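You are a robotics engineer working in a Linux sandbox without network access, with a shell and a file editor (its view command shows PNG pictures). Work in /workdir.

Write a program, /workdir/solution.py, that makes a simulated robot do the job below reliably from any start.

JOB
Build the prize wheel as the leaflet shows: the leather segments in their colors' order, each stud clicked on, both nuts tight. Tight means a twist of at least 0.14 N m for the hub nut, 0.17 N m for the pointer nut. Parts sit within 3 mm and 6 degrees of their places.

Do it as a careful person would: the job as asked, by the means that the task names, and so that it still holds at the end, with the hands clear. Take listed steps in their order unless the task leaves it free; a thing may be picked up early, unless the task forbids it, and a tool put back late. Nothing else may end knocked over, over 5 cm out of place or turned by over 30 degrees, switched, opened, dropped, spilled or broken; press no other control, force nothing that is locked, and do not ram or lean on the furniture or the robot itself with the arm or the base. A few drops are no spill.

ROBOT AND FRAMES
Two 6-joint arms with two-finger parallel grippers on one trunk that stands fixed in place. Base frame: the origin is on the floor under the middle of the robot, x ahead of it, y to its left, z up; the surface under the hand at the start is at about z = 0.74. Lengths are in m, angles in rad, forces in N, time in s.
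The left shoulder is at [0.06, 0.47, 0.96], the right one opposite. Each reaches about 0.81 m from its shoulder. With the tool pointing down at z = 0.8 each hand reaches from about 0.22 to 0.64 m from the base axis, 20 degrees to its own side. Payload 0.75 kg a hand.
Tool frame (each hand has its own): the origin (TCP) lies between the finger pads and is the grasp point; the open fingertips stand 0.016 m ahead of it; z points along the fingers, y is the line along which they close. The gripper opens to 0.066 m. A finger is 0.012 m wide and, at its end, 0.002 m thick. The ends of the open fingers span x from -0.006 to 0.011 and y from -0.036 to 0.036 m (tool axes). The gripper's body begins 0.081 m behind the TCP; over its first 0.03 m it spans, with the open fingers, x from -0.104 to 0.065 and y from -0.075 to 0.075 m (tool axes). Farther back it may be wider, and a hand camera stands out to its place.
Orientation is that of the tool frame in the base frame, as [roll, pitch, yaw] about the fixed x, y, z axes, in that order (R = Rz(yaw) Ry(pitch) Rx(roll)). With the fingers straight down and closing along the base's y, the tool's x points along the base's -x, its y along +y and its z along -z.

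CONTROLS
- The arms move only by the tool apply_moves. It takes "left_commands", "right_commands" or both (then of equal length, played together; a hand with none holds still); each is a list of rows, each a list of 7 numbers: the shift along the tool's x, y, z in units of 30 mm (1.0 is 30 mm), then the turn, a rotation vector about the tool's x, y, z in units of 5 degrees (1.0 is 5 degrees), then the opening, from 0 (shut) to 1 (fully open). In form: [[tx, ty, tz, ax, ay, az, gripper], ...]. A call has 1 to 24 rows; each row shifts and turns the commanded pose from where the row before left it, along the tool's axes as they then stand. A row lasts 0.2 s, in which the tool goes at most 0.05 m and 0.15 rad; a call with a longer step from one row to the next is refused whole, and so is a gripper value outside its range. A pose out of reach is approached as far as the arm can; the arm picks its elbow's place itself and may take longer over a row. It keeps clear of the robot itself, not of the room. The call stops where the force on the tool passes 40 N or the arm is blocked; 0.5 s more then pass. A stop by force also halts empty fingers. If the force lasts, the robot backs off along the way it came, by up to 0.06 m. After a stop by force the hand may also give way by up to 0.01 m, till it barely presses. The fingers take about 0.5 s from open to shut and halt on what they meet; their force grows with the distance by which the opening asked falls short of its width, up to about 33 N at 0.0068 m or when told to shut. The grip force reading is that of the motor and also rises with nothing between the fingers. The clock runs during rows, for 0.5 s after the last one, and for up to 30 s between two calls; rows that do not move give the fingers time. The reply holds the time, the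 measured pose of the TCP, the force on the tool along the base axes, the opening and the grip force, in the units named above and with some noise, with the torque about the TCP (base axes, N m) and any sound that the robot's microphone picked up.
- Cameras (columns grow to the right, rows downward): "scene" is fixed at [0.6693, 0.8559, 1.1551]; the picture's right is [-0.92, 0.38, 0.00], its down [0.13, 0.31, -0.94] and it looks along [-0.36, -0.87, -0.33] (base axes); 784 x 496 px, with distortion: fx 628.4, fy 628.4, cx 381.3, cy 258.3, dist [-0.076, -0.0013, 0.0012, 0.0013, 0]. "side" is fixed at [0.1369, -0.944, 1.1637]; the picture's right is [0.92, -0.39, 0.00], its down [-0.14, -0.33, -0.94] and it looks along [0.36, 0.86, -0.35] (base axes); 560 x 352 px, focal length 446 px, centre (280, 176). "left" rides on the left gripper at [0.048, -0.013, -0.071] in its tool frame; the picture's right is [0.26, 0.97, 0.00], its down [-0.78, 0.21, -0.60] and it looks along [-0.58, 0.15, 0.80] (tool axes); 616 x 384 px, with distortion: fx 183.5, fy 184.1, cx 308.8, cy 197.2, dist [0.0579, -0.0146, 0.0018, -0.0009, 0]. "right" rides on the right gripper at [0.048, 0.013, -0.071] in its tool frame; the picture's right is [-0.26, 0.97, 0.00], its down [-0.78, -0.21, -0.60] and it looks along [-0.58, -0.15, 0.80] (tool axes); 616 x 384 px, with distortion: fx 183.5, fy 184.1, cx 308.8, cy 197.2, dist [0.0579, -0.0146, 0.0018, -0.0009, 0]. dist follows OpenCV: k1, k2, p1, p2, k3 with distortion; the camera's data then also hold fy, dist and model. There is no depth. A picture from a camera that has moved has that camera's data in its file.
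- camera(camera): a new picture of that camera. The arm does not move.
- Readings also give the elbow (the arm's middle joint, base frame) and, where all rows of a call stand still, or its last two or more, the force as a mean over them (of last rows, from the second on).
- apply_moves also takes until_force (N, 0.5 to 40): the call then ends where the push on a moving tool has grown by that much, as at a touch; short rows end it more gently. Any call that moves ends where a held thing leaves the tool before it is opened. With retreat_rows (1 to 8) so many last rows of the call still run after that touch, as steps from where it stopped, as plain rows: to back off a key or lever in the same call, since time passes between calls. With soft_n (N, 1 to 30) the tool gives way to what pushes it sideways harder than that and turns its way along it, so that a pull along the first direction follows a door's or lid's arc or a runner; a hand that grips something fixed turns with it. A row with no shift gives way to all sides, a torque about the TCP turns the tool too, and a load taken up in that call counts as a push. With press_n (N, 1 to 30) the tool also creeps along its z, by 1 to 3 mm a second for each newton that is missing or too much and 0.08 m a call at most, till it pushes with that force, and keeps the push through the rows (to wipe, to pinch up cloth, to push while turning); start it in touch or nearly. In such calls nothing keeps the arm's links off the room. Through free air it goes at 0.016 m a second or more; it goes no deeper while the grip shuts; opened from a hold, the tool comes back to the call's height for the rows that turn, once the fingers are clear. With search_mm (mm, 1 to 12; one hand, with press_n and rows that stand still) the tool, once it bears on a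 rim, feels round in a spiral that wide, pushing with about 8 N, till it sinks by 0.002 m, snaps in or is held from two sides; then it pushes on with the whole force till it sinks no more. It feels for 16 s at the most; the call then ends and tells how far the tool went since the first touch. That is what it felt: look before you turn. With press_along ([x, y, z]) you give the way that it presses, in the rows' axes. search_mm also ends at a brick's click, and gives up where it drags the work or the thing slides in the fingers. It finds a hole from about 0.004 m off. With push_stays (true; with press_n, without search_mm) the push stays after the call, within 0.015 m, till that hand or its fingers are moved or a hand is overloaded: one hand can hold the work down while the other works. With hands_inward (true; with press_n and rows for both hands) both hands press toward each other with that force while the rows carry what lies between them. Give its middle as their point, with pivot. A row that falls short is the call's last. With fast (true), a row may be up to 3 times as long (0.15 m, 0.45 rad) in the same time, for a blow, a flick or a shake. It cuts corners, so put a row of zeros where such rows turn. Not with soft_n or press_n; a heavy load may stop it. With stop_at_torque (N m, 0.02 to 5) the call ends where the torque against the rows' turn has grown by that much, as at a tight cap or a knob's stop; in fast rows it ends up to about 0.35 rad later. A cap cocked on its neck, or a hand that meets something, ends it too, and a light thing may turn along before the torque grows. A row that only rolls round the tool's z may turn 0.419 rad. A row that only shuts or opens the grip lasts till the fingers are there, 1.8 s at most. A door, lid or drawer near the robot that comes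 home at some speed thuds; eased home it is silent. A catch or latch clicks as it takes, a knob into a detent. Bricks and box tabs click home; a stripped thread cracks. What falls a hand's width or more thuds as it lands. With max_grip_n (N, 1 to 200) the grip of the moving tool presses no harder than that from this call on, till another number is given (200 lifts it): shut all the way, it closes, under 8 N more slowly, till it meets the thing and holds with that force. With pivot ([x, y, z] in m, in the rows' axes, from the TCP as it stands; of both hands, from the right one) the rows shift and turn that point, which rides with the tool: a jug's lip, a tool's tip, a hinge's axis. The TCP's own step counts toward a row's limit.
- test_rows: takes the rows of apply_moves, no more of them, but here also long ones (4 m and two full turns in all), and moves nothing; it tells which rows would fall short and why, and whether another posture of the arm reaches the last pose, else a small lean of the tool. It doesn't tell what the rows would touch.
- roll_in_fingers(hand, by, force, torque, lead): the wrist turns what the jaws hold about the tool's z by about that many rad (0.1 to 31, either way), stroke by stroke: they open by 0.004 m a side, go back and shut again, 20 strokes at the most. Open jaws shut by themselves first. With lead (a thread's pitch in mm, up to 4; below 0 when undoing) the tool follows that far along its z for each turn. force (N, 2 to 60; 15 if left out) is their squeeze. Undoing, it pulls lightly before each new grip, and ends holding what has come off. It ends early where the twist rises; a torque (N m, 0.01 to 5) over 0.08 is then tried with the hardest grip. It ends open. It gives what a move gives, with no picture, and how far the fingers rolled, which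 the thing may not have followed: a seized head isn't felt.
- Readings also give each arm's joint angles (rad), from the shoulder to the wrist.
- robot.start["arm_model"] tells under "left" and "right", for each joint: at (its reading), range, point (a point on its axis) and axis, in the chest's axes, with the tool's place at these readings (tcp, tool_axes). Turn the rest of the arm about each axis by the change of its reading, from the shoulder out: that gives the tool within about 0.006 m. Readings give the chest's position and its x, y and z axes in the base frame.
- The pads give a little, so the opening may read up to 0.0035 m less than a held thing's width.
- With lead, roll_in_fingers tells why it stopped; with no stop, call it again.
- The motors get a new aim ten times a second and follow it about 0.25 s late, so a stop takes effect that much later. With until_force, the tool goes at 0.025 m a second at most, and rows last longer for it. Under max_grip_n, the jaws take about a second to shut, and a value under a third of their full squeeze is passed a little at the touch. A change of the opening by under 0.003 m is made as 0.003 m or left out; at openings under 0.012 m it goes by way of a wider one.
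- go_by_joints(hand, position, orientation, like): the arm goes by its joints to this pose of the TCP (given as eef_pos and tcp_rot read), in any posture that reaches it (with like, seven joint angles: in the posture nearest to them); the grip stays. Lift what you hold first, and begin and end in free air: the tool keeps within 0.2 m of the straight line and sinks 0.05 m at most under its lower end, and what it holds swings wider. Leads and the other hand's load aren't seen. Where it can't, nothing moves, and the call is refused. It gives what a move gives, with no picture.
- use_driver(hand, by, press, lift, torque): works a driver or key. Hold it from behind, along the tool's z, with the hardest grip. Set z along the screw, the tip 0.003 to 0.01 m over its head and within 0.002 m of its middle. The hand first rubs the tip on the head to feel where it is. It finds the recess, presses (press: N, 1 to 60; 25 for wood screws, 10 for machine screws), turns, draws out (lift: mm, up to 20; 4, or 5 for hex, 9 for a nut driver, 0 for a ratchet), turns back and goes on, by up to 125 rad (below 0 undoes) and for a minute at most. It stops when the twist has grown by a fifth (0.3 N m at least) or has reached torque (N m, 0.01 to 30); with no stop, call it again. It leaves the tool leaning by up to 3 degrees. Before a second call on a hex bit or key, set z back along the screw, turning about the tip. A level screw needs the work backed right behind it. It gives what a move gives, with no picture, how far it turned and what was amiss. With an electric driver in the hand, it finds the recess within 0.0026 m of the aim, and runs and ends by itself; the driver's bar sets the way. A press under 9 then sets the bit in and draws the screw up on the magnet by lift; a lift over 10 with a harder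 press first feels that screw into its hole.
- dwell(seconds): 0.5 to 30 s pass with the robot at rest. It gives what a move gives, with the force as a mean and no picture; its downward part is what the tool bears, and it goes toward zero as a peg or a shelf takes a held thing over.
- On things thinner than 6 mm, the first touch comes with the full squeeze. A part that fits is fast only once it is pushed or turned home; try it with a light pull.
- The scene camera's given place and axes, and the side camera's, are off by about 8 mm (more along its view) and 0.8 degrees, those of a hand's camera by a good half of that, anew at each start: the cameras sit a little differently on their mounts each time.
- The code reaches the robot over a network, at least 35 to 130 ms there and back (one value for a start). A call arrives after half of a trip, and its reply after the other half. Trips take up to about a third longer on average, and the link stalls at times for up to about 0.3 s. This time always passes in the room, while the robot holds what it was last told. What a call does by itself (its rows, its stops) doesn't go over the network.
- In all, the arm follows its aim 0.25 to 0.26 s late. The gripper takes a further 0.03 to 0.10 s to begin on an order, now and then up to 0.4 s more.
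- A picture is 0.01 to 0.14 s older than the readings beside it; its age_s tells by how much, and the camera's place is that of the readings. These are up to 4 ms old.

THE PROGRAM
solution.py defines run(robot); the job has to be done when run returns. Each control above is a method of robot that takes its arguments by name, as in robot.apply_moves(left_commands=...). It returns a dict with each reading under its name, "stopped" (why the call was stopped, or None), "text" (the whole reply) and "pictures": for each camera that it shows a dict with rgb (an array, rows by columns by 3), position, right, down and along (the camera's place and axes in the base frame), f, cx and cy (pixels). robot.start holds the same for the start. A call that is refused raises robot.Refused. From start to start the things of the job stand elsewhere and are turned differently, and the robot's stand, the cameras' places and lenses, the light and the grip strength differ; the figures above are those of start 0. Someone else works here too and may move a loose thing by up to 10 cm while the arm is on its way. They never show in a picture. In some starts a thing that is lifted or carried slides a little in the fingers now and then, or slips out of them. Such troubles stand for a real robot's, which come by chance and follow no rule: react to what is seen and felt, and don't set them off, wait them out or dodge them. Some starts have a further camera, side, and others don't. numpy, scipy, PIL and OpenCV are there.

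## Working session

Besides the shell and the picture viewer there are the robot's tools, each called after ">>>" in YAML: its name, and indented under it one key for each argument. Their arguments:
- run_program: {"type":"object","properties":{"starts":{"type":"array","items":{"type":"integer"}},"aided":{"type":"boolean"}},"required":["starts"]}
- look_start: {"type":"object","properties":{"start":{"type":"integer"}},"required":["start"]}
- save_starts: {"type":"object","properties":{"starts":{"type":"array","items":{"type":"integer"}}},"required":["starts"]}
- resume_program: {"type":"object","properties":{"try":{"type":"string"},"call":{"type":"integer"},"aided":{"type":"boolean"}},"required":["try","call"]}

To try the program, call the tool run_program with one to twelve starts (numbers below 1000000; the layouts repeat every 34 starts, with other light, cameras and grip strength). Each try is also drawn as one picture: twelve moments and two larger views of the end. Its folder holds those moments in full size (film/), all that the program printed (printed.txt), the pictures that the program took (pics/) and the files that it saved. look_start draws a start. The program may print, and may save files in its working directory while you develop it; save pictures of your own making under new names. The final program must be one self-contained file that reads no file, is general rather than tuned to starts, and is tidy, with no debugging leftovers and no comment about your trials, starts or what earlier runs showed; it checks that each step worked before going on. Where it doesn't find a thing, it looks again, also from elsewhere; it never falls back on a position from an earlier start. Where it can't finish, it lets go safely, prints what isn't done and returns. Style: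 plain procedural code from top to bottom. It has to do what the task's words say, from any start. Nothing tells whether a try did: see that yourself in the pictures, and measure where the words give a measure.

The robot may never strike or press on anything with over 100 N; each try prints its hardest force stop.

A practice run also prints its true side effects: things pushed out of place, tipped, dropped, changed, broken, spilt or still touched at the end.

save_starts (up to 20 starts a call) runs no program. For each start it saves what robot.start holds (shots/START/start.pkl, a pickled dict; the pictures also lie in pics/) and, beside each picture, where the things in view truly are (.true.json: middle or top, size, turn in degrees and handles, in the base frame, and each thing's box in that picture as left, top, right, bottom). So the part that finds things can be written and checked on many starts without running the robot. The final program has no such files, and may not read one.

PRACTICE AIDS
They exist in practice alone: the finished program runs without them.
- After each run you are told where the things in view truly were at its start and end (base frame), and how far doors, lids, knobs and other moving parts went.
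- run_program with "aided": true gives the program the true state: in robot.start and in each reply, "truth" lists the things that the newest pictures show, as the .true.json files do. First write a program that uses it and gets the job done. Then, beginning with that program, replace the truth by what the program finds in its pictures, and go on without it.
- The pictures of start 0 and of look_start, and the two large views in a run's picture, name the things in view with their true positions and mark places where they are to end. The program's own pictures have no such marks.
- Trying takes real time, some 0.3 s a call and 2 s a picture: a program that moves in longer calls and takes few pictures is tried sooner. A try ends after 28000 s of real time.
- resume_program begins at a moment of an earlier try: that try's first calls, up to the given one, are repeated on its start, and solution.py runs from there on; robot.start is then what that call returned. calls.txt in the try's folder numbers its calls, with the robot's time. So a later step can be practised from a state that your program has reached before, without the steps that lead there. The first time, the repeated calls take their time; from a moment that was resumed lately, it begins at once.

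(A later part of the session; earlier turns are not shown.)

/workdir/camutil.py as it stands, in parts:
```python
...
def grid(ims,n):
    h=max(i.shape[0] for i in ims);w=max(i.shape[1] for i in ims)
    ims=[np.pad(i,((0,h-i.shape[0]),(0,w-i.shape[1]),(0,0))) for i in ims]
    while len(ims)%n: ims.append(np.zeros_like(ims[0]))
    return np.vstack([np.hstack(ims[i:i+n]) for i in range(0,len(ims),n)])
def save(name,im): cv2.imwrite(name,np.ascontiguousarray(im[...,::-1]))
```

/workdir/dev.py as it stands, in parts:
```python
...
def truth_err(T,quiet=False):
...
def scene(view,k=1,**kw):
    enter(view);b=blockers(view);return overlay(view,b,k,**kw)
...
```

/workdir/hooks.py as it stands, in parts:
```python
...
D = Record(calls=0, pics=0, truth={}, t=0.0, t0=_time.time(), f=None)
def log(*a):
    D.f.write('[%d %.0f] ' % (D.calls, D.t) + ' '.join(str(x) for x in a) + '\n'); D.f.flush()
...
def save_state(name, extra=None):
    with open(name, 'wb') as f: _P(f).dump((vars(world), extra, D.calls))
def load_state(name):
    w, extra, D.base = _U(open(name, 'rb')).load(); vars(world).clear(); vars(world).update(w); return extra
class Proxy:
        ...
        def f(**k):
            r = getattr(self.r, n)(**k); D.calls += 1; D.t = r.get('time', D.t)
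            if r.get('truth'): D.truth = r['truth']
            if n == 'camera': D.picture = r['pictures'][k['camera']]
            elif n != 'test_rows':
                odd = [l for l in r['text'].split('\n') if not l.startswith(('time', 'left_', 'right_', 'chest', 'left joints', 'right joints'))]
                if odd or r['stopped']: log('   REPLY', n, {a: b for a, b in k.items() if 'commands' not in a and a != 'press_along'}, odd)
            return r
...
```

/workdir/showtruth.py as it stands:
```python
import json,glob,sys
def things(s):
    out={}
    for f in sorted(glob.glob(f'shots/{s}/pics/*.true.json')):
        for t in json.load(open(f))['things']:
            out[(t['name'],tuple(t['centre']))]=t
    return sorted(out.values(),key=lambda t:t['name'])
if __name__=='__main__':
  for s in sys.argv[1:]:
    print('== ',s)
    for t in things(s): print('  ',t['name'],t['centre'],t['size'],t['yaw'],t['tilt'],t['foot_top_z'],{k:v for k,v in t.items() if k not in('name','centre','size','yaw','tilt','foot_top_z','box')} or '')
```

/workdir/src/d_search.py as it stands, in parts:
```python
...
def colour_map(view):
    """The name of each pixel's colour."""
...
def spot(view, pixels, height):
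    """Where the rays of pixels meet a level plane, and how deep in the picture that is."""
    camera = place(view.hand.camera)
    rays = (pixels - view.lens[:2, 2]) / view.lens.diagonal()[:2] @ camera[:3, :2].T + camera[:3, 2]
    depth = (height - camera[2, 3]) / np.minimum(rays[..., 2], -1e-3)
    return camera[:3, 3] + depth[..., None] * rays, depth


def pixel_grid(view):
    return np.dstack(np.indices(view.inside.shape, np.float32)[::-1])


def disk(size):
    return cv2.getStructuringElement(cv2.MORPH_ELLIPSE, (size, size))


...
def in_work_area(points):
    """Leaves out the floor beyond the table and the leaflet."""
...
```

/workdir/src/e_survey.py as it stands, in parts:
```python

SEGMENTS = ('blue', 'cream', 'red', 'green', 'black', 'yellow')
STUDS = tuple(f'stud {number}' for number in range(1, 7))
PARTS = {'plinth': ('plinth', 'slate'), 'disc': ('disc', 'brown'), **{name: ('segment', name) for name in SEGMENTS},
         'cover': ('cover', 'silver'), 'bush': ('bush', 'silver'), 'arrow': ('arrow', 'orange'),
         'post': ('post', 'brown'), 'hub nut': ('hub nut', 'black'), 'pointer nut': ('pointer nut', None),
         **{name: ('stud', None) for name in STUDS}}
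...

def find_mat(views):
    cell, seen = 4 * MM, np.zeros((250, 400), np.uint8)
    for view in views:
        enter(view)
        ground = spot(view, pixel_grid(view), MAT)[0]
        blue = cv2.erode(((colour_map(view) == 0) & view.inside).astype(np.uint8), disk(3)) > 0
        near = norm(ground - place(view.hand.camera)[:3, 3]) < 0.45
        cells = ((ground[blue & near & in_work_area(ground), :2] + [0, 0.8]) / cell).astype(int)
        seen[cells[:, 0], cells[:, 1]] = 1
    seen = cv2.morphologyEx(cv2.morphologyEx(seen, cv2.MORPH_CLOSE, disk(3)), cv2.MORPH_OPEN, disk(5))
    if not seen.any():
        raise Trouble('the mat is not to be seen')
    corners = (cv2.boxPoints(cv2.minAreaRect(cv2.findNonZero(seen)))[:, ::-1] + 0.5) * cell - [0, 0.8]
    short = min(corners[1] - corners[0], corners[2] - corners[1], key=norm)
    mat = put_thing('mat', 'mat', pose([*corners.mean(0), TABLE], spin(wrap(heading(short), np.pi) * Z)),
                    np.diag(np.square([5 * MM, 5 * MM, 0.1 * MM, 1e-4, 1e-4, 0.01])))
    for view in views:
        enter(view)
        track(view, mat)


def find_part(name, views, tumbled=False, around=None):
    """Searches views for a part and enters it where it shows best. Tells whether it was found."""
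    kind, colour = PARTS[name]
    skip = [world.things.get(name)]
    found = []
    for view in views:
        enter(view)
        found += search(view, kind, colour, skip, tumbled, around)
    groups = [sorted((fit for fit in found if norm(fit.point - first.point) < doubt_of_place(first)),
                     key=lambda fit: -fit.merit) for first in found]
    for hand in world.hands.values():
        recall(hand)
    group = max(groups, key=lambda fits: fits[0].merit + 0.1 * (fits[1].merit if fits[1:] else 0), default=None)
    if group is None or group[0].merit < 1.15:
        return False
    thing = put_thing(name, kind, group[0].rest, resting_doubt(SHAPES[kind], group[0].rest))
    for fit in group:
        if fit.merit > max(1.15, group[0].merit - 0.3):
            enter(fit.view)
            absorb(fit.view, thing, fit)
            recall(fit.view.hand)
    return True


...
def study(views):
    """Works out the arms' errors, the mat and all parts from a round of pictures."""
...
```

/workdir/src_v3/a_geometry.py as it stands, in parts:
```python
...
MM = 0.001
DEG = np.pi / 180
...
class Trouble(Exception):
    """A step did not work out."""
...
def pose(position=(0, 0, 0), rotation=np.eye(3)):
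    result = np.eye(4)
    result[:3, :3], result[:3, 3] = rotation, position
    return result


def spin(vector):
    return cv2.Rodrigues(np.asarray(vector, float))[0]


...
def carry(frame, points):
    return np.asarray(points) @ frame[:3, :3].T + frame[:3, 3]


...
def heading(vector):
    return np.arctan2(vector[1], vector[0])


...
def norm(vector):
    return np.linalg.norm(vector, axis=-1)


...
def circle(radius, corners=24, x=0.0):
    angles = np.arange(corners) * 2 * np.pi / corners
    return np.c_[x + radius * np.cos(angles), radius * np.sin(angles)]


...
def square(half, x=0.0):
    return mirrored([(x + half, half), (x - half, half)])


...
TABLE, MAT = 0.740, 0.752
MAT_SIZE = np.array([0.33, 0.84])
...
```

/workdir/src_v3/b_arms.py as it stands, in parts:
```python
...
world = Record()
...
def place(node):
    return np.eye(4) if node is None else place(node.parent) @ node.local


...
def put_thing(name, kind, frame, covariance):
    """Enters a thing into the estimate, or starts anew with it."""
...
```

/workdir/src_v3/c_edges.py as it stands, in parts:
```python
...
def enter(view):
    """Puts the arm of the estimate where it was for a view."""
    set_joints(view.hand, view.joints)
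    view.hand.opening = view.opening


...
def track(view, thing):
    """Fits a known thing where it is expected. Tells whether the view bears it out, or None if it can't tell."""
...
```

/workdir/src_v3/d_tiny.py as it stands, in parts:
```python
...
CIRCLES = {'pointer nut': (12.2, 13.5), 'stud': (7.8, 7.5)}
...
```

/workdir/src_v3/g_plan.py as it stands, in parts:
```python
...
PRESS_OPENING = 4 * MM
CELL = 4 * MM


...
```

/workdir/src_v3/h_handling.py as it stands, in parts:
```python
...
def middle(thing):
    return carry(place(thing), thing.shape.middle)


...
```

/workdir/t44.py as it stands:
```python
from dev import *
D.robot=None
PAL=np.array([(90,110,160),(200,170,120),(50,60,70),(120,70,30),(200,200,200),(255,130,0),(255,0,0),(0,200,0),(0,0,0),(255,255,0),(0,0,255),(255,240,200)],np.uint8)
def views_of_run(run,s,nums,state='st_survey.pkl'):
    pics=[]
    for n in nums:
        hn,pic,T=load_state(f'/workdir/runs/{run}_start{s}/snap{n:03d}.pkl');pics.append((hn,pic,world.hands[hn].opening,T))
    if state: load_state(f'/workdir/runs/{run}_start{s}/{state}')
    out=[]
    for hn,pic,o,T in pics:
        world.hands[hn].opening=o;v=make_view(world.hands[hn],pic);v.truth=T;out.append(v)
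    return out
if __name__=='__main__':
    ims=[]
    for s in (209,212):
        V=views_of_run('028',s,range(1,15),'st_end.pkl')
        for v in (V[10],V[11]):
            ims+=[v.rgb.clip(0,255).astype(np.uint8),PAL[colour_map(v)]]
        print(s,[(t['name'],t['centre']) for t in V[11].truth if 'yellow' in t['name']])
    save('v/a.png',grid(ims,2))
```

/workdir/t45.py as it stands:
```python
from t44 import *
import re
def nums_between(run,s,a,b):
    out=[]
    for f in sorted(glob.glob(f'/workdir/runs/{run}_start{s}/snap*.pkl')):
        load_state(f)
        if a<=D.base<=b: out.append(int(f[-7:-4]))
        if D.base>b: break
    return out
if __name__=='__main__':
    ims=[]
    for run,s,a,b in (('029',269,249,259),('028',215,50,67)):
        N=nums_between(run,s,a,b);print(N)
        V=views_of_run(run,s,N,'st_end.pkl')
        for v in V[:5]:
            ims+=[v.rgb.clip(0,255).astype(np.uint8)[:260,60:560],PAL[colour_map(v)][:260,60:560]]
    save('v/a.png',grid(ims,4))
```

View /workdir/v/a.png

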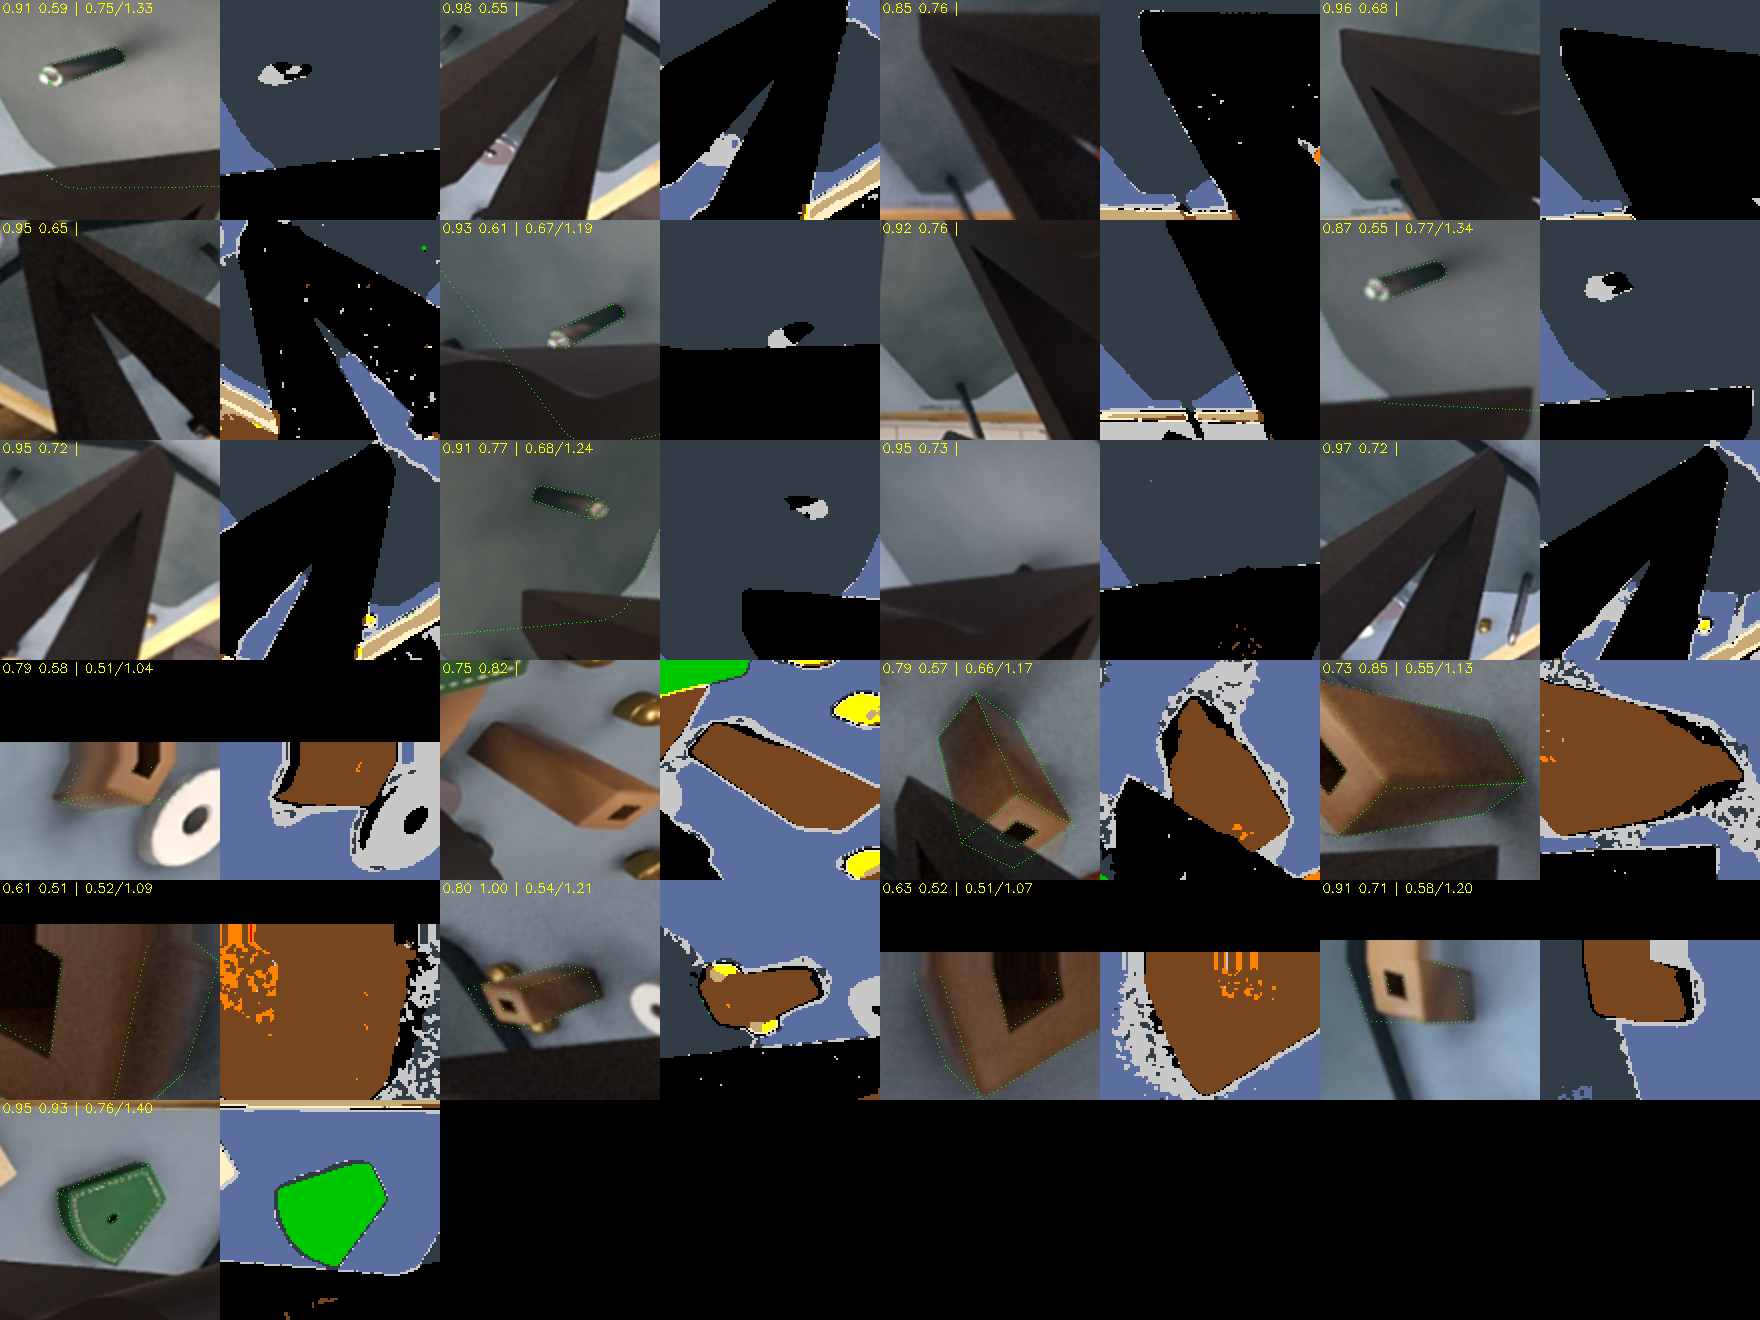

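```bash
cd /workdir; cat > t51.py <<'E'
from t44 import *
import time,dev
from multiprocessing import Pool
def one(a):
    run,s=a;t0=time.time()
    V=views_of_run(run,s,range(1,15),'snap014.pkl');dev.D.f=open('/dev/null','w')
    T={}
    for v in V:
        for t in v.truth: T[t['name'],tuple(np.round(t['centre'],2))]=t
    for h in world.hands.values(): h.reply=None
    dev.recall=lambda h:None
    study(V)
    save_state(f'/tmp/study_{run}_{s}.pkl')
    return '%s %s %.0fs missing %s\n   %s'%(run,s,time.time()-t0,[n for n in PARTS if n not in world.things],truth_err(list(T.values())))
if __name__=='__main__':
    jobs=[(d.split('/')[1][:3],int(d.split('start')[1])) for r in sys.argv[1:] for d in sorted(glob.glob(f'runs/{r}*'))]
    for r in Pool(2).imap(one,jobs): print(r,flush=True)
E
(python3 t51.py 028 029 > t51.out 2>&1 &); sed -n '/located stud 5/,$p' runs/028_start210/log.txt | head -5; grep -n "stud 5" runs/028_start210/log.txt | cut -c1-200 | head -60
```

```text
[673 1154] located stud 5 [ 0.656 -0.143  0.76 ] lean 90 T:far
[673 1154] TROUBLE the stud 5 cannot be set upright
[676 1168] look mat-22
[679 1174] look mat-18
[682 1181] look mat-40
370:[608 1002] match stud 5 0.23 lean 0 [-8. -9.  0.]
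371:[608 1002] not found stud 5 0
379:[623 1046] match stud 5 0.18 lean 0 [10.  1.  0.]
383:[632 1070] match stud 5 0.23 lean 30 [ 7.  -8.  14.7]
384:[632 1070] not found stud 5 1
389:[673 1154] match stud 5 0.56 lean 90 [-1.  -4.  -0.5]
393:[673 1154] located stud 5 [ 0.656 -0.143  0.76 ] lean 90 T:far
394:[673 1154] TROUBLE the stud 5 cannot be set upright
398:[682 1181] match stud 5 0.54 lean 110 [ 4.  3. -0.]
402:[682 1181] located stud 5 [ 0.66  -0.139  0.76 ] lean 115 T:far
403:[682 1181] TROUBLE the stud 5 cannot be set upright
407:[691 1208] match stud 5 0.53 lean 110 [ 0.  0. -0.]
411:[691 1208] located stud 5 [ 0.66  -0.138  0.76 ] lean 117 T:far
412:[691 1208] TROUBLE the stud 5 cannot be set upright
416:[700 1234] match stud 5 0.53 lean 90 [-5.  -1.  -0.5]
420:[700 1234] located stud 5 [ 0.654 -0.14   0.76 ] lean 90 T:far
421:[700 1234] RIGHT stud 5 right 4.732457429595116 15.01067619572916
424:[711 1258] grasp stud 5 [-0.4 -2.2  1.2  0.4  0.  -0.1]
426:[712 1259] TROUBLE the fingers missed the stud 5
430:[721 1278] match stud 5 0.12 lean 90 [ 2.   2.  -0.5]
431:[721 1278] not found stud 5 0
436:[728 1298] not found stud 5 1
441:[771 1389] match stud 5 0.42 lean 110 [-1.  0. -0.]
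445:[780 1413] match stud 5 0.27 lean 0 [1. 9. 0.]
446:[780 1413] not found stud 5 2
451:[822 1497] match stud 5 0.27 lean 0 [3. 5. 0.]
455:[831 1521] match stud 5 0.40 lean 0 [3. 1. 0.]
456:[831 1521] not found stud 5 3
457:[831 1521] TROUBLE the stud 5 is not to be found
467:<run_path>.Trouble: the stud 5 could not be mounted
```

```bash
cd /workdir; grep -n "spots\|located stud\|RIGHT\|match" runs/028_start210/log.txt | cut -c1-160 | head -40; cat > t52.py <<'E'
from t45 import *
import importlib
V=views_of_run('028',210,range(1,15),'st_survey.pkl')
print([(n,middle(t).round(3)) for n,t in world.things.items() if t.kind in CIRCLES])
TT={tuple(t['centre']):t['tilt'] for v in V for t in v.truth if 'stud' in t['name']};print(TT)
ims=[]
for v in (V[0],V[1],V[6],V[7]):
    im=scene(v,2);ims.append(im)
save('v/a.png',grid(ims,2))
E
python3 t52.py
```

```text
1:[34 58] spots pointer nut [0.67 0.48 0.46 0.46 0.31 0.27 0.26 0.26]
2:[34 58] spots stud [0.59 0.58 0.44 0.4  0.36 0.32 0.31 0.31]
157:[278 396] match stud 1 1.05 lean 0 [ 0. -4. 12.]
161:[278 396] located stud 1 [0.336 0.116 0.76 ] lean 1 T:far
181:[313 450] match stud 2 0.58 lean 180 [ 0. -3.  0.]
185:[313 450] located stud 2 [0.293 0.09  0.748] lean 180 T:[-10.  -7.  11.] y107 t0 z[0.752, 0.767]
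186:[313 450] RIGHT stud 2 left 14.072807425550973 95.00072292987063
193:[326 495] match stud 2 0.64 lean 180 [-2. -5.  0.]
197:[326 495] located stud 2 [0.29  0.085 0.748] lean 180 T:[-7. -2. 11.] y107 t0 z[0.752, 0.767]
198:[326 495] RIGHT stud 2 left 14.22396775775537 94.99393157801534
209:[355 555] match stud 2 0.93 lean 90 [ 8.  -2.  -0.5]
213:[355 555] located stud 2 [0.368 0.269 0.759] lean 90 T:[-8. -7.  1.] y87 t90 z[0.75, 0.769]
214:[355 555] RIGHT stud 2 left 3.211619923061927 10.01314865934868
226:[384 605] match stud 2 1.04 lean 0 [0. 0. 0.]
230:[384 605] located stud 2 [0.37  0.313 0.76 ] lean 0 T:[-8. -8. -1.] y157 t0 z[0.752, 0.767]
250:[419 662] match stud 3 1.00 lean 90 [ 1.  -2.  -0.5]
254:[419 662] located stud 3 [0.301 0.46  0.747] lean 90 T:[-5. -8. -0.] y-173 t89 z[0.738, 0.757]
255:[419 662] RIGHT stud 3 left 3.6186222451347163 10.013321712601353
267:[449 718] match stud 3 1.04 lean 0 [ 0. -1.  0.]
271:[449 718] located stud 3 [0.448 0.383 0.76 ] lean 0 T:[ -7. -10.  -1.] y16 t0 z[0.752, 0.767]
291:[482 774] match stud 4 0.64 lean 180 [ 1. -6.  0.]
295:[482 774] located stud 4 [0.307 0.195 0.748] lean 180 T:far
296:[482 774] RIGHT stud 4 left 14.000843944946155 94.9977453162761
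307:[510 831] match stud 4 0.67 lean 90 [  7.  -10.   -0.5]
311:[510 831] located stud 4 [0.409 0.305 0.76 ] lean 90 T:far
312:[510 831] RIGHT stud 4 left 3.12238861133519 9.98853982482461
324:[538 880] match stud 4 1.01 lean 90 [ 0.  -1.  -0.5]
328:[538 880] located stud 4 [0.4   0.306 0.759] lean 90 T:far
329:[538 880] RIGHT stud 4 left 3.1238904236152614 9.990953019545506
341:[567 930] match stud 4 1.04 lean 0 [ 0. -1.  0.]
345:[567 930] located stud 4 [0.39  0.305 0.76 ] lean 0 T:far
370:[608 1002] match stud 5 0.23 lean 0 [-8. -9.  0.]
375:[615 1024] spots stud [0.26 0.24 0.24 0.24 0.22]
379:[623 1046] match stud 5 0.18 lean 0 [10.  1.  0.]
383:[632 1070] match stud 5 0.23 lean 30 [ 7.  -8.  14.7]
385:[665 1133] spots stud [0.46 0.41 0.34 0.34 0.33 0.31 0.3  0.29]
389:[673 1154] match stud 5 0.56 lean 90 [-1.  -4.  -0.5]
393:[673 1154] located stud 5 [ 0.656 -0.143  0.76 ] lean 90 T:far
398:[682 1181] match stud 5 0.54 lean 110 [ 4.  3. -0.]
402:[682 1181] located stud 5 [ 0.66  -0.139  0.76 ] lean 115 T:far
[('pointer nut', array([0.385, 0.389, 0.76 ])), ('stud 1', array([0.336, 0.12 , 0.748])), ('stud 2', array([0.292, 0.092, 0.748])), ('stud 3', array([0.3  , 0.463, 0.748])), ('stud 4', array([0.307, 0.201, 0.748])), ('stud 5', array([0.683, 0.127, 0.748])), ('stud 6', array([ 0.548, -0.511,  0.748]))]
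{(0.275, 0.372, 0.759): 0, (0.296, 0.452, 0.747): 89, (0.268, 0.328, 0.759): 0, (0.283, 0.083, 0.759): 0}
```

View /workdir/v/a.png

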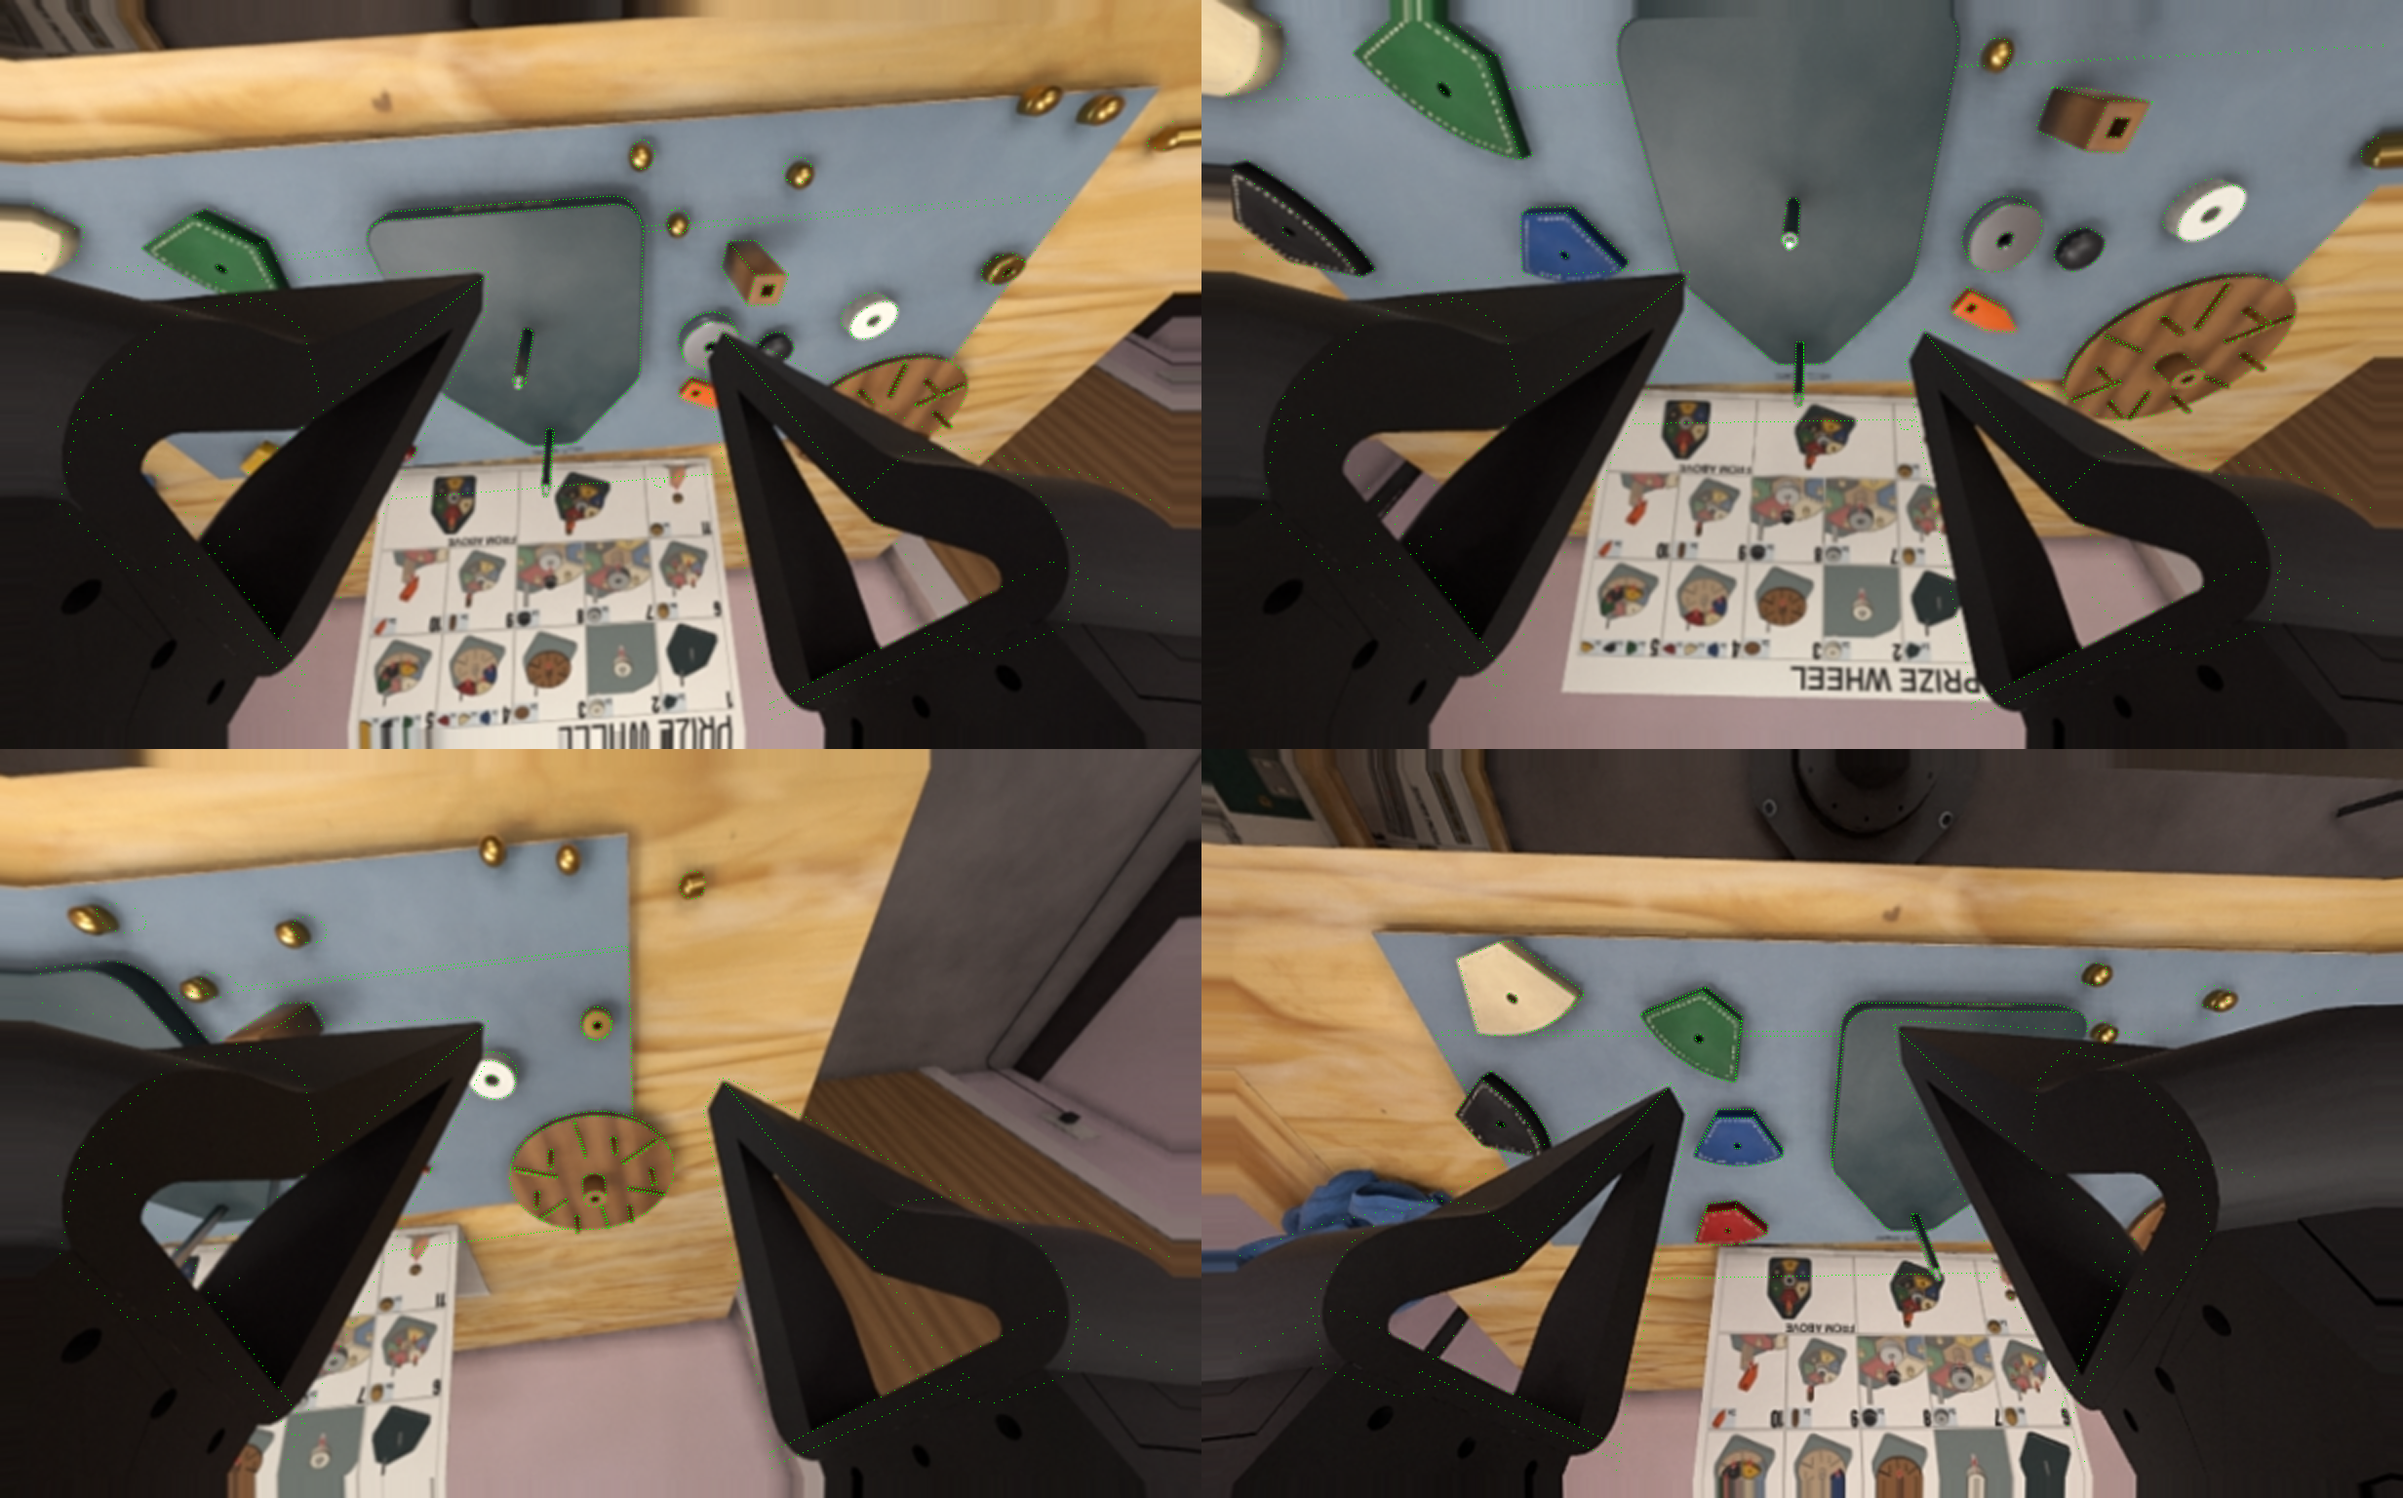

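```bash
cd /workdir; cat t51.out | cut -c1-420; pkill -f t51.py; python3 - <<'E'
p='src/e_survey.py';s=open(p).read()
a=s.index('def find_mat(');b=s.index('def find_part(')
s=s[:a]+'''def find_mat(views):
    """Enters the mat where its outline holds the most of its own colour and the least of the table's."""
    corner, votes = np.array([0, -0.8]), np.zeros((250, 400), np.float32)
    for view in views:
        enter(view)
        ground = spot(view, pixel_grid(view), MAT)[0]
        near = view.inside & in_work_area(ground) & (norm(ground - place(view.hand.camera)[:3, 3]) < 0.45)
        for colour, vote in ((0, 1), (1, -1)):
            shown = cv2.erode((colour_map(view) == colour).astype(np.uint8), disk(3)) > 0
            cells = ((ground[shown & near, :2] - corner) / CELL).astype(int)
            votes[cells[:, 0], cells[:, 1]] += vote
    choices = []
    for yaw in range(-15, 16):
        turn = cv2.getRotationMatrix2D((200, 125), yaw, 1)
        square_on = cv2.warpAffine(votes.clip(-1, 1), turn, (400, 250), flags=cv2.WARP_INVERSE_MAP)
        _, merit, _, centre = cv2.minMaxLoc(cv2.blur(square_on, (MAT_SIZE[::-1] / CELL).astype(int) | 1))
        choices.append((merit, pose([*((turn @ [*centre, 1])[::-1] + 0.5) * CELL + corner, TABLE], spin(yaw * DEG * Z))))
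    merit, frame = max(choices, key=lambda choice: choice[0])
    if merit < 0.2:
        raise Trouble('the mat is not to be seen')
    mat = put_thing('mat', 'mat', frame, np.diag(np.square([6 * MM, 6 * MM, 0.1 * MM, 1e-4, 1e-4, 0.012])))
    for view in views:
        enter(view)
        seen = track(view, mat)
        log('mat', merit, frame[:2, 3], heading(frame[:3, 0]) / DEG, place(mat)[:2, 3], heading(place(mat)[:3, 0]) / DEG, seen, mat.score)


'''+s[b:]
open(p,'w').write(s)
p='src/g_plan.py';s=open(p).read();s=s.replace("CELL = 4 * MM\n","");open(p,'w').write(s)
p='src/e_survey.py';s=open(p).read();s=s.replace("SEGMENTS = ('blue'","CELL = 4 * MM\nSEGMENTS = ('blue'",1);open(p,'w').write(s)
E
cat > t53.py <<'E'
from t44 import *
import dev,io
for run,s in [(d.split('/')[1][:3],int(d.split('start')[1])) for r in sys.argv[1:] for d in sorted(glob.glob(f'runs/{r}*'))]:
    V=views_of_run(run,s,range(1,15),'st_survey.pkl' if os.path.exists(f'runs/{run}_start{s}/st_survey.pkl') else 'st_end.pkl');old=place(world.things.pop('mat'));D.f=io.StringIO()
    find_mat(V);L=D.f.getvalue().splitlines()
    print(s,old[:2,3],'%.1f'%(heading(old[:3,0])/DEG),L[-1][:130],''.join(l.split()[-2][0] for l in L))
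E
python3 t53.py 028 029
```

```text
204 [ 0.473 -0.061] 0.2 [0 0] mat 0.6255924105644226 [ 0.474 -0.062] 0.0 [ 0.473 -0.061] 0.1827075066610046 True 0.8956937305204811 TTTTNTTTTTTTTT
205 [ 0.44  -0.057] 0.5 [0 0] mat 0.6348997950553894 [ 0.439 -0.059] 1.0 [ 0.439 -0.058] 0.565318125749186 True 0.9195150167273632 TTTTNTTTTTTTFT
206 [0.483 0.043] 0.1 [0 0] mat 0.5967566967010498 [0.482 0.042] 0.0 [0.483 0.042] 0.06298196511551839 True 0.5852644153309935 TTTTTTTTTTTFFT
207 [0.478 0.043] -0.0 [0 0] mat 0.6545423269271851 [0.478 0.042] 0.0 [0.478 0.042] -0.054269714264174394 True 0.7230419217493861 TTTTNTTTTTTTTT
208 [ 0.481 -0.061] 0.1 [0 0] mat 0.6359276175498962 [ 0.482 -0.062] 0.0 [ 0.481 -0.061] 0.09821168386664808 True 0.8746874993050754 TTTTNTTTTTTTTT
209 [0.485 0.036] -0.3 [0 0] mat 0.624164879322052 [0.486 0.038] 0.0 [0.485 0.036] -0.2205480388050243 True 0.8406290373359765 TTTTNTTTTTTFTT
210 [ 0.507 -0.   ] 0.8 [0 0] mat 0.6455775499343872 [ 0.438 -0.006] 0.0 [ 0.438 -0.005] 0.3351614683592222 True 0.8786230783104806 TTTTNNTTTTTTTT
211 [ 0.437 -0.062] -0.5 [0 0] mat 0.6021812558174133 [ 0.438 -0.062] 0.0 [ 0.437 -0.062] -0.4409389478608849 True 0.9536528826543776 TTTTTTTTTTTTTT
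212 [ 0.48  -0.061] -0.2 [0 0] mat 0.6422086358070374 [ 0.482 -0.062] 0.0 [ 0.48  -0.061] -0.1537895254745699 True 0.7916493029061183 TTTTNTTTTTTTTT
213 [ 0.436 -0.165] -0.3 [0 0] mat 0.6371266841888428 [ 0.438 -0.166] 0.0 [ 0.436 -0.165] -0.284559223295887 True 0.9385562289764843 TTTTNNTTTTTTTT
214 [ 0.484 -0.057] 0.6 [0 0] mat 0.6297607421875 [ 0.487 -0.058] 1.0 [ 0.485 -0.057] 0.6485134392266945 True 0.8713213499239536 TTTTNTTTTTTTTT
215 [ 0.477 -0.057] 0.2 [0 0] mat 0.637069582939148 [ 0.478 -0.058] 0.0 [ 0.477 -0.058] 0.13639180821660596 True 0.8987735951395148 TTTTNTTTTTTTTT
247 [ 0.435 -0.166] -0.3 [0 0] mat 0.6394107341766357 [ 0.438 -0.166] 0.0 [ 0.435 -0.165] -0.30747148848796263 True 0.9555409714291716 TTTTNNTTTTTTTT
251 [ 0.485 -0.111] -0.1 [0 0] mat 0.6120595932006836 [ 0.486 -0.11 ] 0.0 [ 0.485 -0.111] -0.07894875774020085 True 0.9044422896464848 TTTTNTTTTTTTTT
253 [ 0.483 -0.059] 0.1 [0 0] mat 0.6273054480552673 [ 0.482 -0.058] 0.0 [ 0.482 -0.059] 0.14229844960166455 True 0.8678646786972115 TTTTNTTTTTTTTT
254 [ 0.435 -0.06 ] 0.3 [0 0] mat 0.6240506768226624 [ 0.438 -0.062] 0.0 [ 0.436 -0.061] 0.27286419765384096 True 0.9648437374700513 TTTTNTTTTTTTTT
256 [ 0.427 -0.166] -0.4 [0 0] mat 0.6464911699295044 [ 0.426 -0.166] 0.0 [ 0.427 -0.166] -0.38982304675065804 True 0.9348846542053414 TTTTTTTTTTTTTT
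257 [ 0.481 -0.059] -0.1 [0 0] mat 0.6272483468055725 [ 0.482 -0.058] 0.0 [ 0.481 -0.059] -0.12214011056465013 True 0.7529131822248403 TTTTNTTTTTTTTT
264 [ 0.48  -0.162] -0.4 [0 0] mat 0.6182835698127747 [ 0.482 -0.162] 0.0 [ 0.48  -0.162] -0.32316117410877426 True 0.8362838380379997 TTTTNTTTTTTTTT
269 [ 0.485 -0.013] -0.4 [0 0] mat 0.623765230178833 [ 0.486 -0.014] 0.0 [ 0.485 -0.013] -0.35163991187072247 True 0.8452323932723828 TTTTNNTTTTTTTT
```

```bash
cd /workdir; (python3 t51.py 028 029 > t51.out 2>&1 &); cat t11.py | head -50; sleep 100; cat t51.out | cut -c1-500; top -bn1 | head -12
```

```text
from dev import *
import dev, time
from showtruth import things
G=vars(dev)
def synth(s):
    begin_estimate(START0); begin_motion(Record(start=START0))
    put_thing('mat','mat',pose([0.477,-0.06,TABLE]),np.eye(6)*1e-8); n=0
    for t in things(s):
        w=t['name'].split();name=w[0] if 'segment' in w else w[-1]
        if name=='stud': n+=1;name='stud %d'%n
        if name not in PARTS: continue
        kind=PARTS[name][0];R=spin((t['yaw']+(90 if name=='plinth' else -90 if name=='arrow' else 0))*DEG*Z)
        if t['tilt']>30: R=R@spin(min(t['tilt'],180)*DEG*Y)
        F=rested(SHAPES[kind],R,np.array(t['centre']))
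        if 3<t['tilt']<=30: F[2,3]=MAT
        put_thing(name,kind,F,np.eye(6)*1e-8)
def real(path): 
    D.robot=None; load_state(path)
OUT=[]
def _log(*a):
    if a[0]=='PLAN':
        OUT.append('%s:%s'%(a[1][:3]+a[1][-1:]*(a[1][-1].isdigit()),'-' if not a[2] else '%s%d%s/%.1f'%(a[2][0][0],a[2][1],'@%d'%a[2][2] if a[2][2] else '',a[2][3])))
    elif a[0] in('RELAY','RIGHT','TROUBLE','DRAG'): OUT.append(' '.join(str(np.round(x,2)) if not isinstance(x,(str,Exception)) else str(x) for x in a))
def _take(thing,plan): plan.hand.held=thing
def _put(hand,target):
    t=hand.held;hand.held=None;l=lean(target)
    t.local=rested(t.shape,same_turn(np.eye(4),target)[:3,:3] if l<45*DEG else spin(90*DEG*Y),carry(target,t.shape.middle))
def _turn(goal,tol):
    d=world.things['disc']
    for _ in range(8):
        rest=wrap(goal-wheel_turn())
        if abs(rest)<tol: return
        step=rest/np.ceil(abs(rest)/(75*DEG));p=plan_dial(step)
        if not p: step/=2;p=plan_dial(step)
        if not p: raise Trouble('dial')
        OUT.append('D'+p.hand.name[0]);d.local=turned(d.local,step)
def _slide(t):
    p=plan_slide(t) if t.kind in('segment','arrow') else None
    if not p: raise Trouble('noslide '+t.name)
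    m=p.tools[-1]@inverse(p.tools[0]);OUT.append('SLIDE %.0fmm %.0f'%(norm((m@t.local-t.local)[:3,3])*1e3,heading(m[:,0])/DEG));t.local=m@t.local
def _drag(handle,rate):
    for _ in range(3):
        p=plan_drag(handle,rate)
        if not p: return
        _log('DRAG',p.hand.name,p.tilt,p.shift[:2]);P=world.things['plinth'];P.local=pose(p.shift)@P.local
def _mount(name):
    if name not in world.things:
        kind=PARTS[name][0];th=put_thing(name,kind,pose([0.42,0.3,MAT]),np.eye(6)*1e-8);L=world.hands['left'];th.local=free_places(th,L,L)[0].frame
    p=fetch(name);t=world.things[name];base=world.things[SEATS[t.kind][0]]
    seat=min(open_seats(name),key=lambda seat:norm((place(base)@seat-p.target)[:3,3]))
028 204 28s missing []
   plinth(-4 1 -0) bush(-6 2 -0) disc(-6 3 -0) red(-3 1 -0) cream(-3 -1 -0) blue(-3 0 0) yellow(1 1 -4 t12/13) black(-2 -0 0) green(-3 -0 0) cover(-5 2 -0) post(-6 1 -0) arrow(-5 2 -0) stud(-7 2 1) stud(-7 3 1) stud(-8 2 1) stud(-8 0 1)
028 205 27s missing []
   plinth(6 -1 0) bush(5 1 -0) disc(6 2 0) red(8 -2 -0) cream(8 -3 -0) blue(7 -2 -0) yellow(8 -3 -0) black(9 -2 -0) green(7 -2 0) cover(7 1 -0) post(5 1 -0) arrow(7 1 -0) stud(5 3 1) stud(5 1 1 t0/90) stud(3 2 1) stud(6 -1 1)
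028 206 28s missing []
   plinth(2 -3 0) bush(3 -1 -0) disc(4 -2 -0) red(1 -5 -0) cream(-0 -3 0) blue(1 -5 -0) yellow(1 -5 -0) black(0 -6 -0) green(1 -3 -0) cover(3 -2 -0) post(3 -2 -0) arrow(4 -3 -0) stud(2 -3 1) stud(2 -1 1) stud(2 -3 1) stud(2 -0 1)
028 207 28s missing []
   plinth(-2 -2 0) bush(-1 -0 -0) disc(1 -0 -0) red(-2 -3 -0) cream(-4 -3 -0) blue(-3 -3 -0) yellow(5 -9 -6 t6/15) black(-3 -4 0) green(-3 -3 -0) cover(-1 -1 -0) post(-2 -0 -0) arrow(-0 -2 -0) stud(-1 1 1) stud(-2 0 1 t0/89) stud(-1 1 1) stud(-1 1 1)
028 208 28s missing []
   plinth(3 -1 0) bush(3 1 -0) disc(3 2 -0) red(5 -1 -0) cream(4 -2 -0) blue(4 -2 -0) yellow(4 -3 -0) black(5 -3 -0) green(4 -2 -0) cover(4 0 -0) post(3 1 -0) arrow(4 1 -0) stud(2 2 1) stud(3 1 1) stud(3 3 1) stud(2 -1 1 t0/90)
028 209 28s missing []
   plinth(3 -1 0) bush(3 0 -0) disc(4 1 -0) red(4 -2 -0) cream(4 -2 0) blue(4 -1 0) yellow(4 -3 -0) black(3 -2 -0) green(4 -2 0) cover(4 0 -0) post(3 -0 0) arrow(5 -0 -0) stud(3 2 1) stud(2 1 1) stud(3 0 1) stud(2 2 1 t0/88)
top - 04:49:42 up  7:26,  0 users,  load average: 1.88, 1.52, 1.10
Tasks: 82 total, 3 running, 79 sleep, 0 d-sleep, 0 stopped, 0 zombie
%Cpu(s):100.0 us,  0.0 sy,  0.0 ni,  0.0 id,  0.0 wa,  0.0 hi,  0.0 si,  0.0 st 
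MiB Mem :   3984.7 total,   2842.2 free,    600.5 used,    794.7 buff/cache     
MiB Swap:      0.0 total,      0.0 free,      0.0 used.   3384.3 avail Mem 

  PID USER      PR  NI    VIRT    RES    SHR S  %CPU  %MEM     TIME+ COMMAND
 8407 agent     20   0  445140 152048  25792 R  98.4   3.7   1:39.45 python3.13
 8408 agent     20   0  440236 148164  25800 R  98.4   3.6   1:38.80 python3.13
    1 root      10 -10   67524  14332  10076 S   0.0   0.4   2:36.68 process_a+
    2 root      20   0       0      0      0 S   0.0   0.0   0:00.00 kthreadd
    3 root      20   0       0      0      0 S   0.0   0.0   0:00.00 pool_work+
```

```bash
cd /workdir; cat > t54.py <<'E'
from t44 import *
def topview(extra=(),k=1.2):
    im=np.full((int(700*k),int(1200*k),3),(215,180,130),np.uint8)
    px=lambda p:(np.c_[600-p[:,1]*1e3,850-p[:,0]*1e3]*k).astype(np.int32)
    C={'mat':(130,150,180),'plinth':(60,70,80),'disc':(140,90,40),'blue':(0,0,255),'cream':(255,240,200),'red':(255,0,0),'green':(0,160,0),'black':(0,0,0),'yellow':(255,230,0),'arrow':(255,120,0),'post':(100,60,20),'hub nut':(30,30,30),'cover':(200,200,200),'bush':(255,255,255)}
    for n,t in sorted(world.things.items(),key=lambda x:(x[0]!='mat',place(x[1])[2,3])):
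        cv2.fillConvexPoly(im,cv2.convexHull(px(carry(place(t),t.shape.points))),C.get(n,(200,170,0)))
    m=place(world.things['mat'])[:3,3];cv2.polylines(im,[px(m+np.array([[0.165,0.25,0],[0.165,-0.25,0]]))],False,(255,255,255),3)
    for h in world.hands.values():
        for r in (0.575,0.72): cv2.circle(im,tuple(px(h.shoulder[None,:3,3])[0].tolist()),int(r*1e3*k),(90,90,90),1)
    for P in extra: cv2.polylines(im,[cv2.convexHull(px(P))],True,(255,0,255),1)
    return im
if __name__=='__main__':
    ims=[]
    for f in ('028_start206','029_start256','028_start207'):
        load_state(f'runs/{f}/st_end.pkl' if '207' not in f else f'runs/{f}/st_black.pkl');ims.append(topview(k=0.8))
    hn,pic,T=load_state(sorted(glob.glob('runs/028_start206/snap*'))[-1]);ims.append(cv2.resize(pic['rgb'],None,fx=1.45,fy=1.45))
    save('v/a.png',grid(ims,2))
E
python3 t54.py
```

```text
(no output)
```

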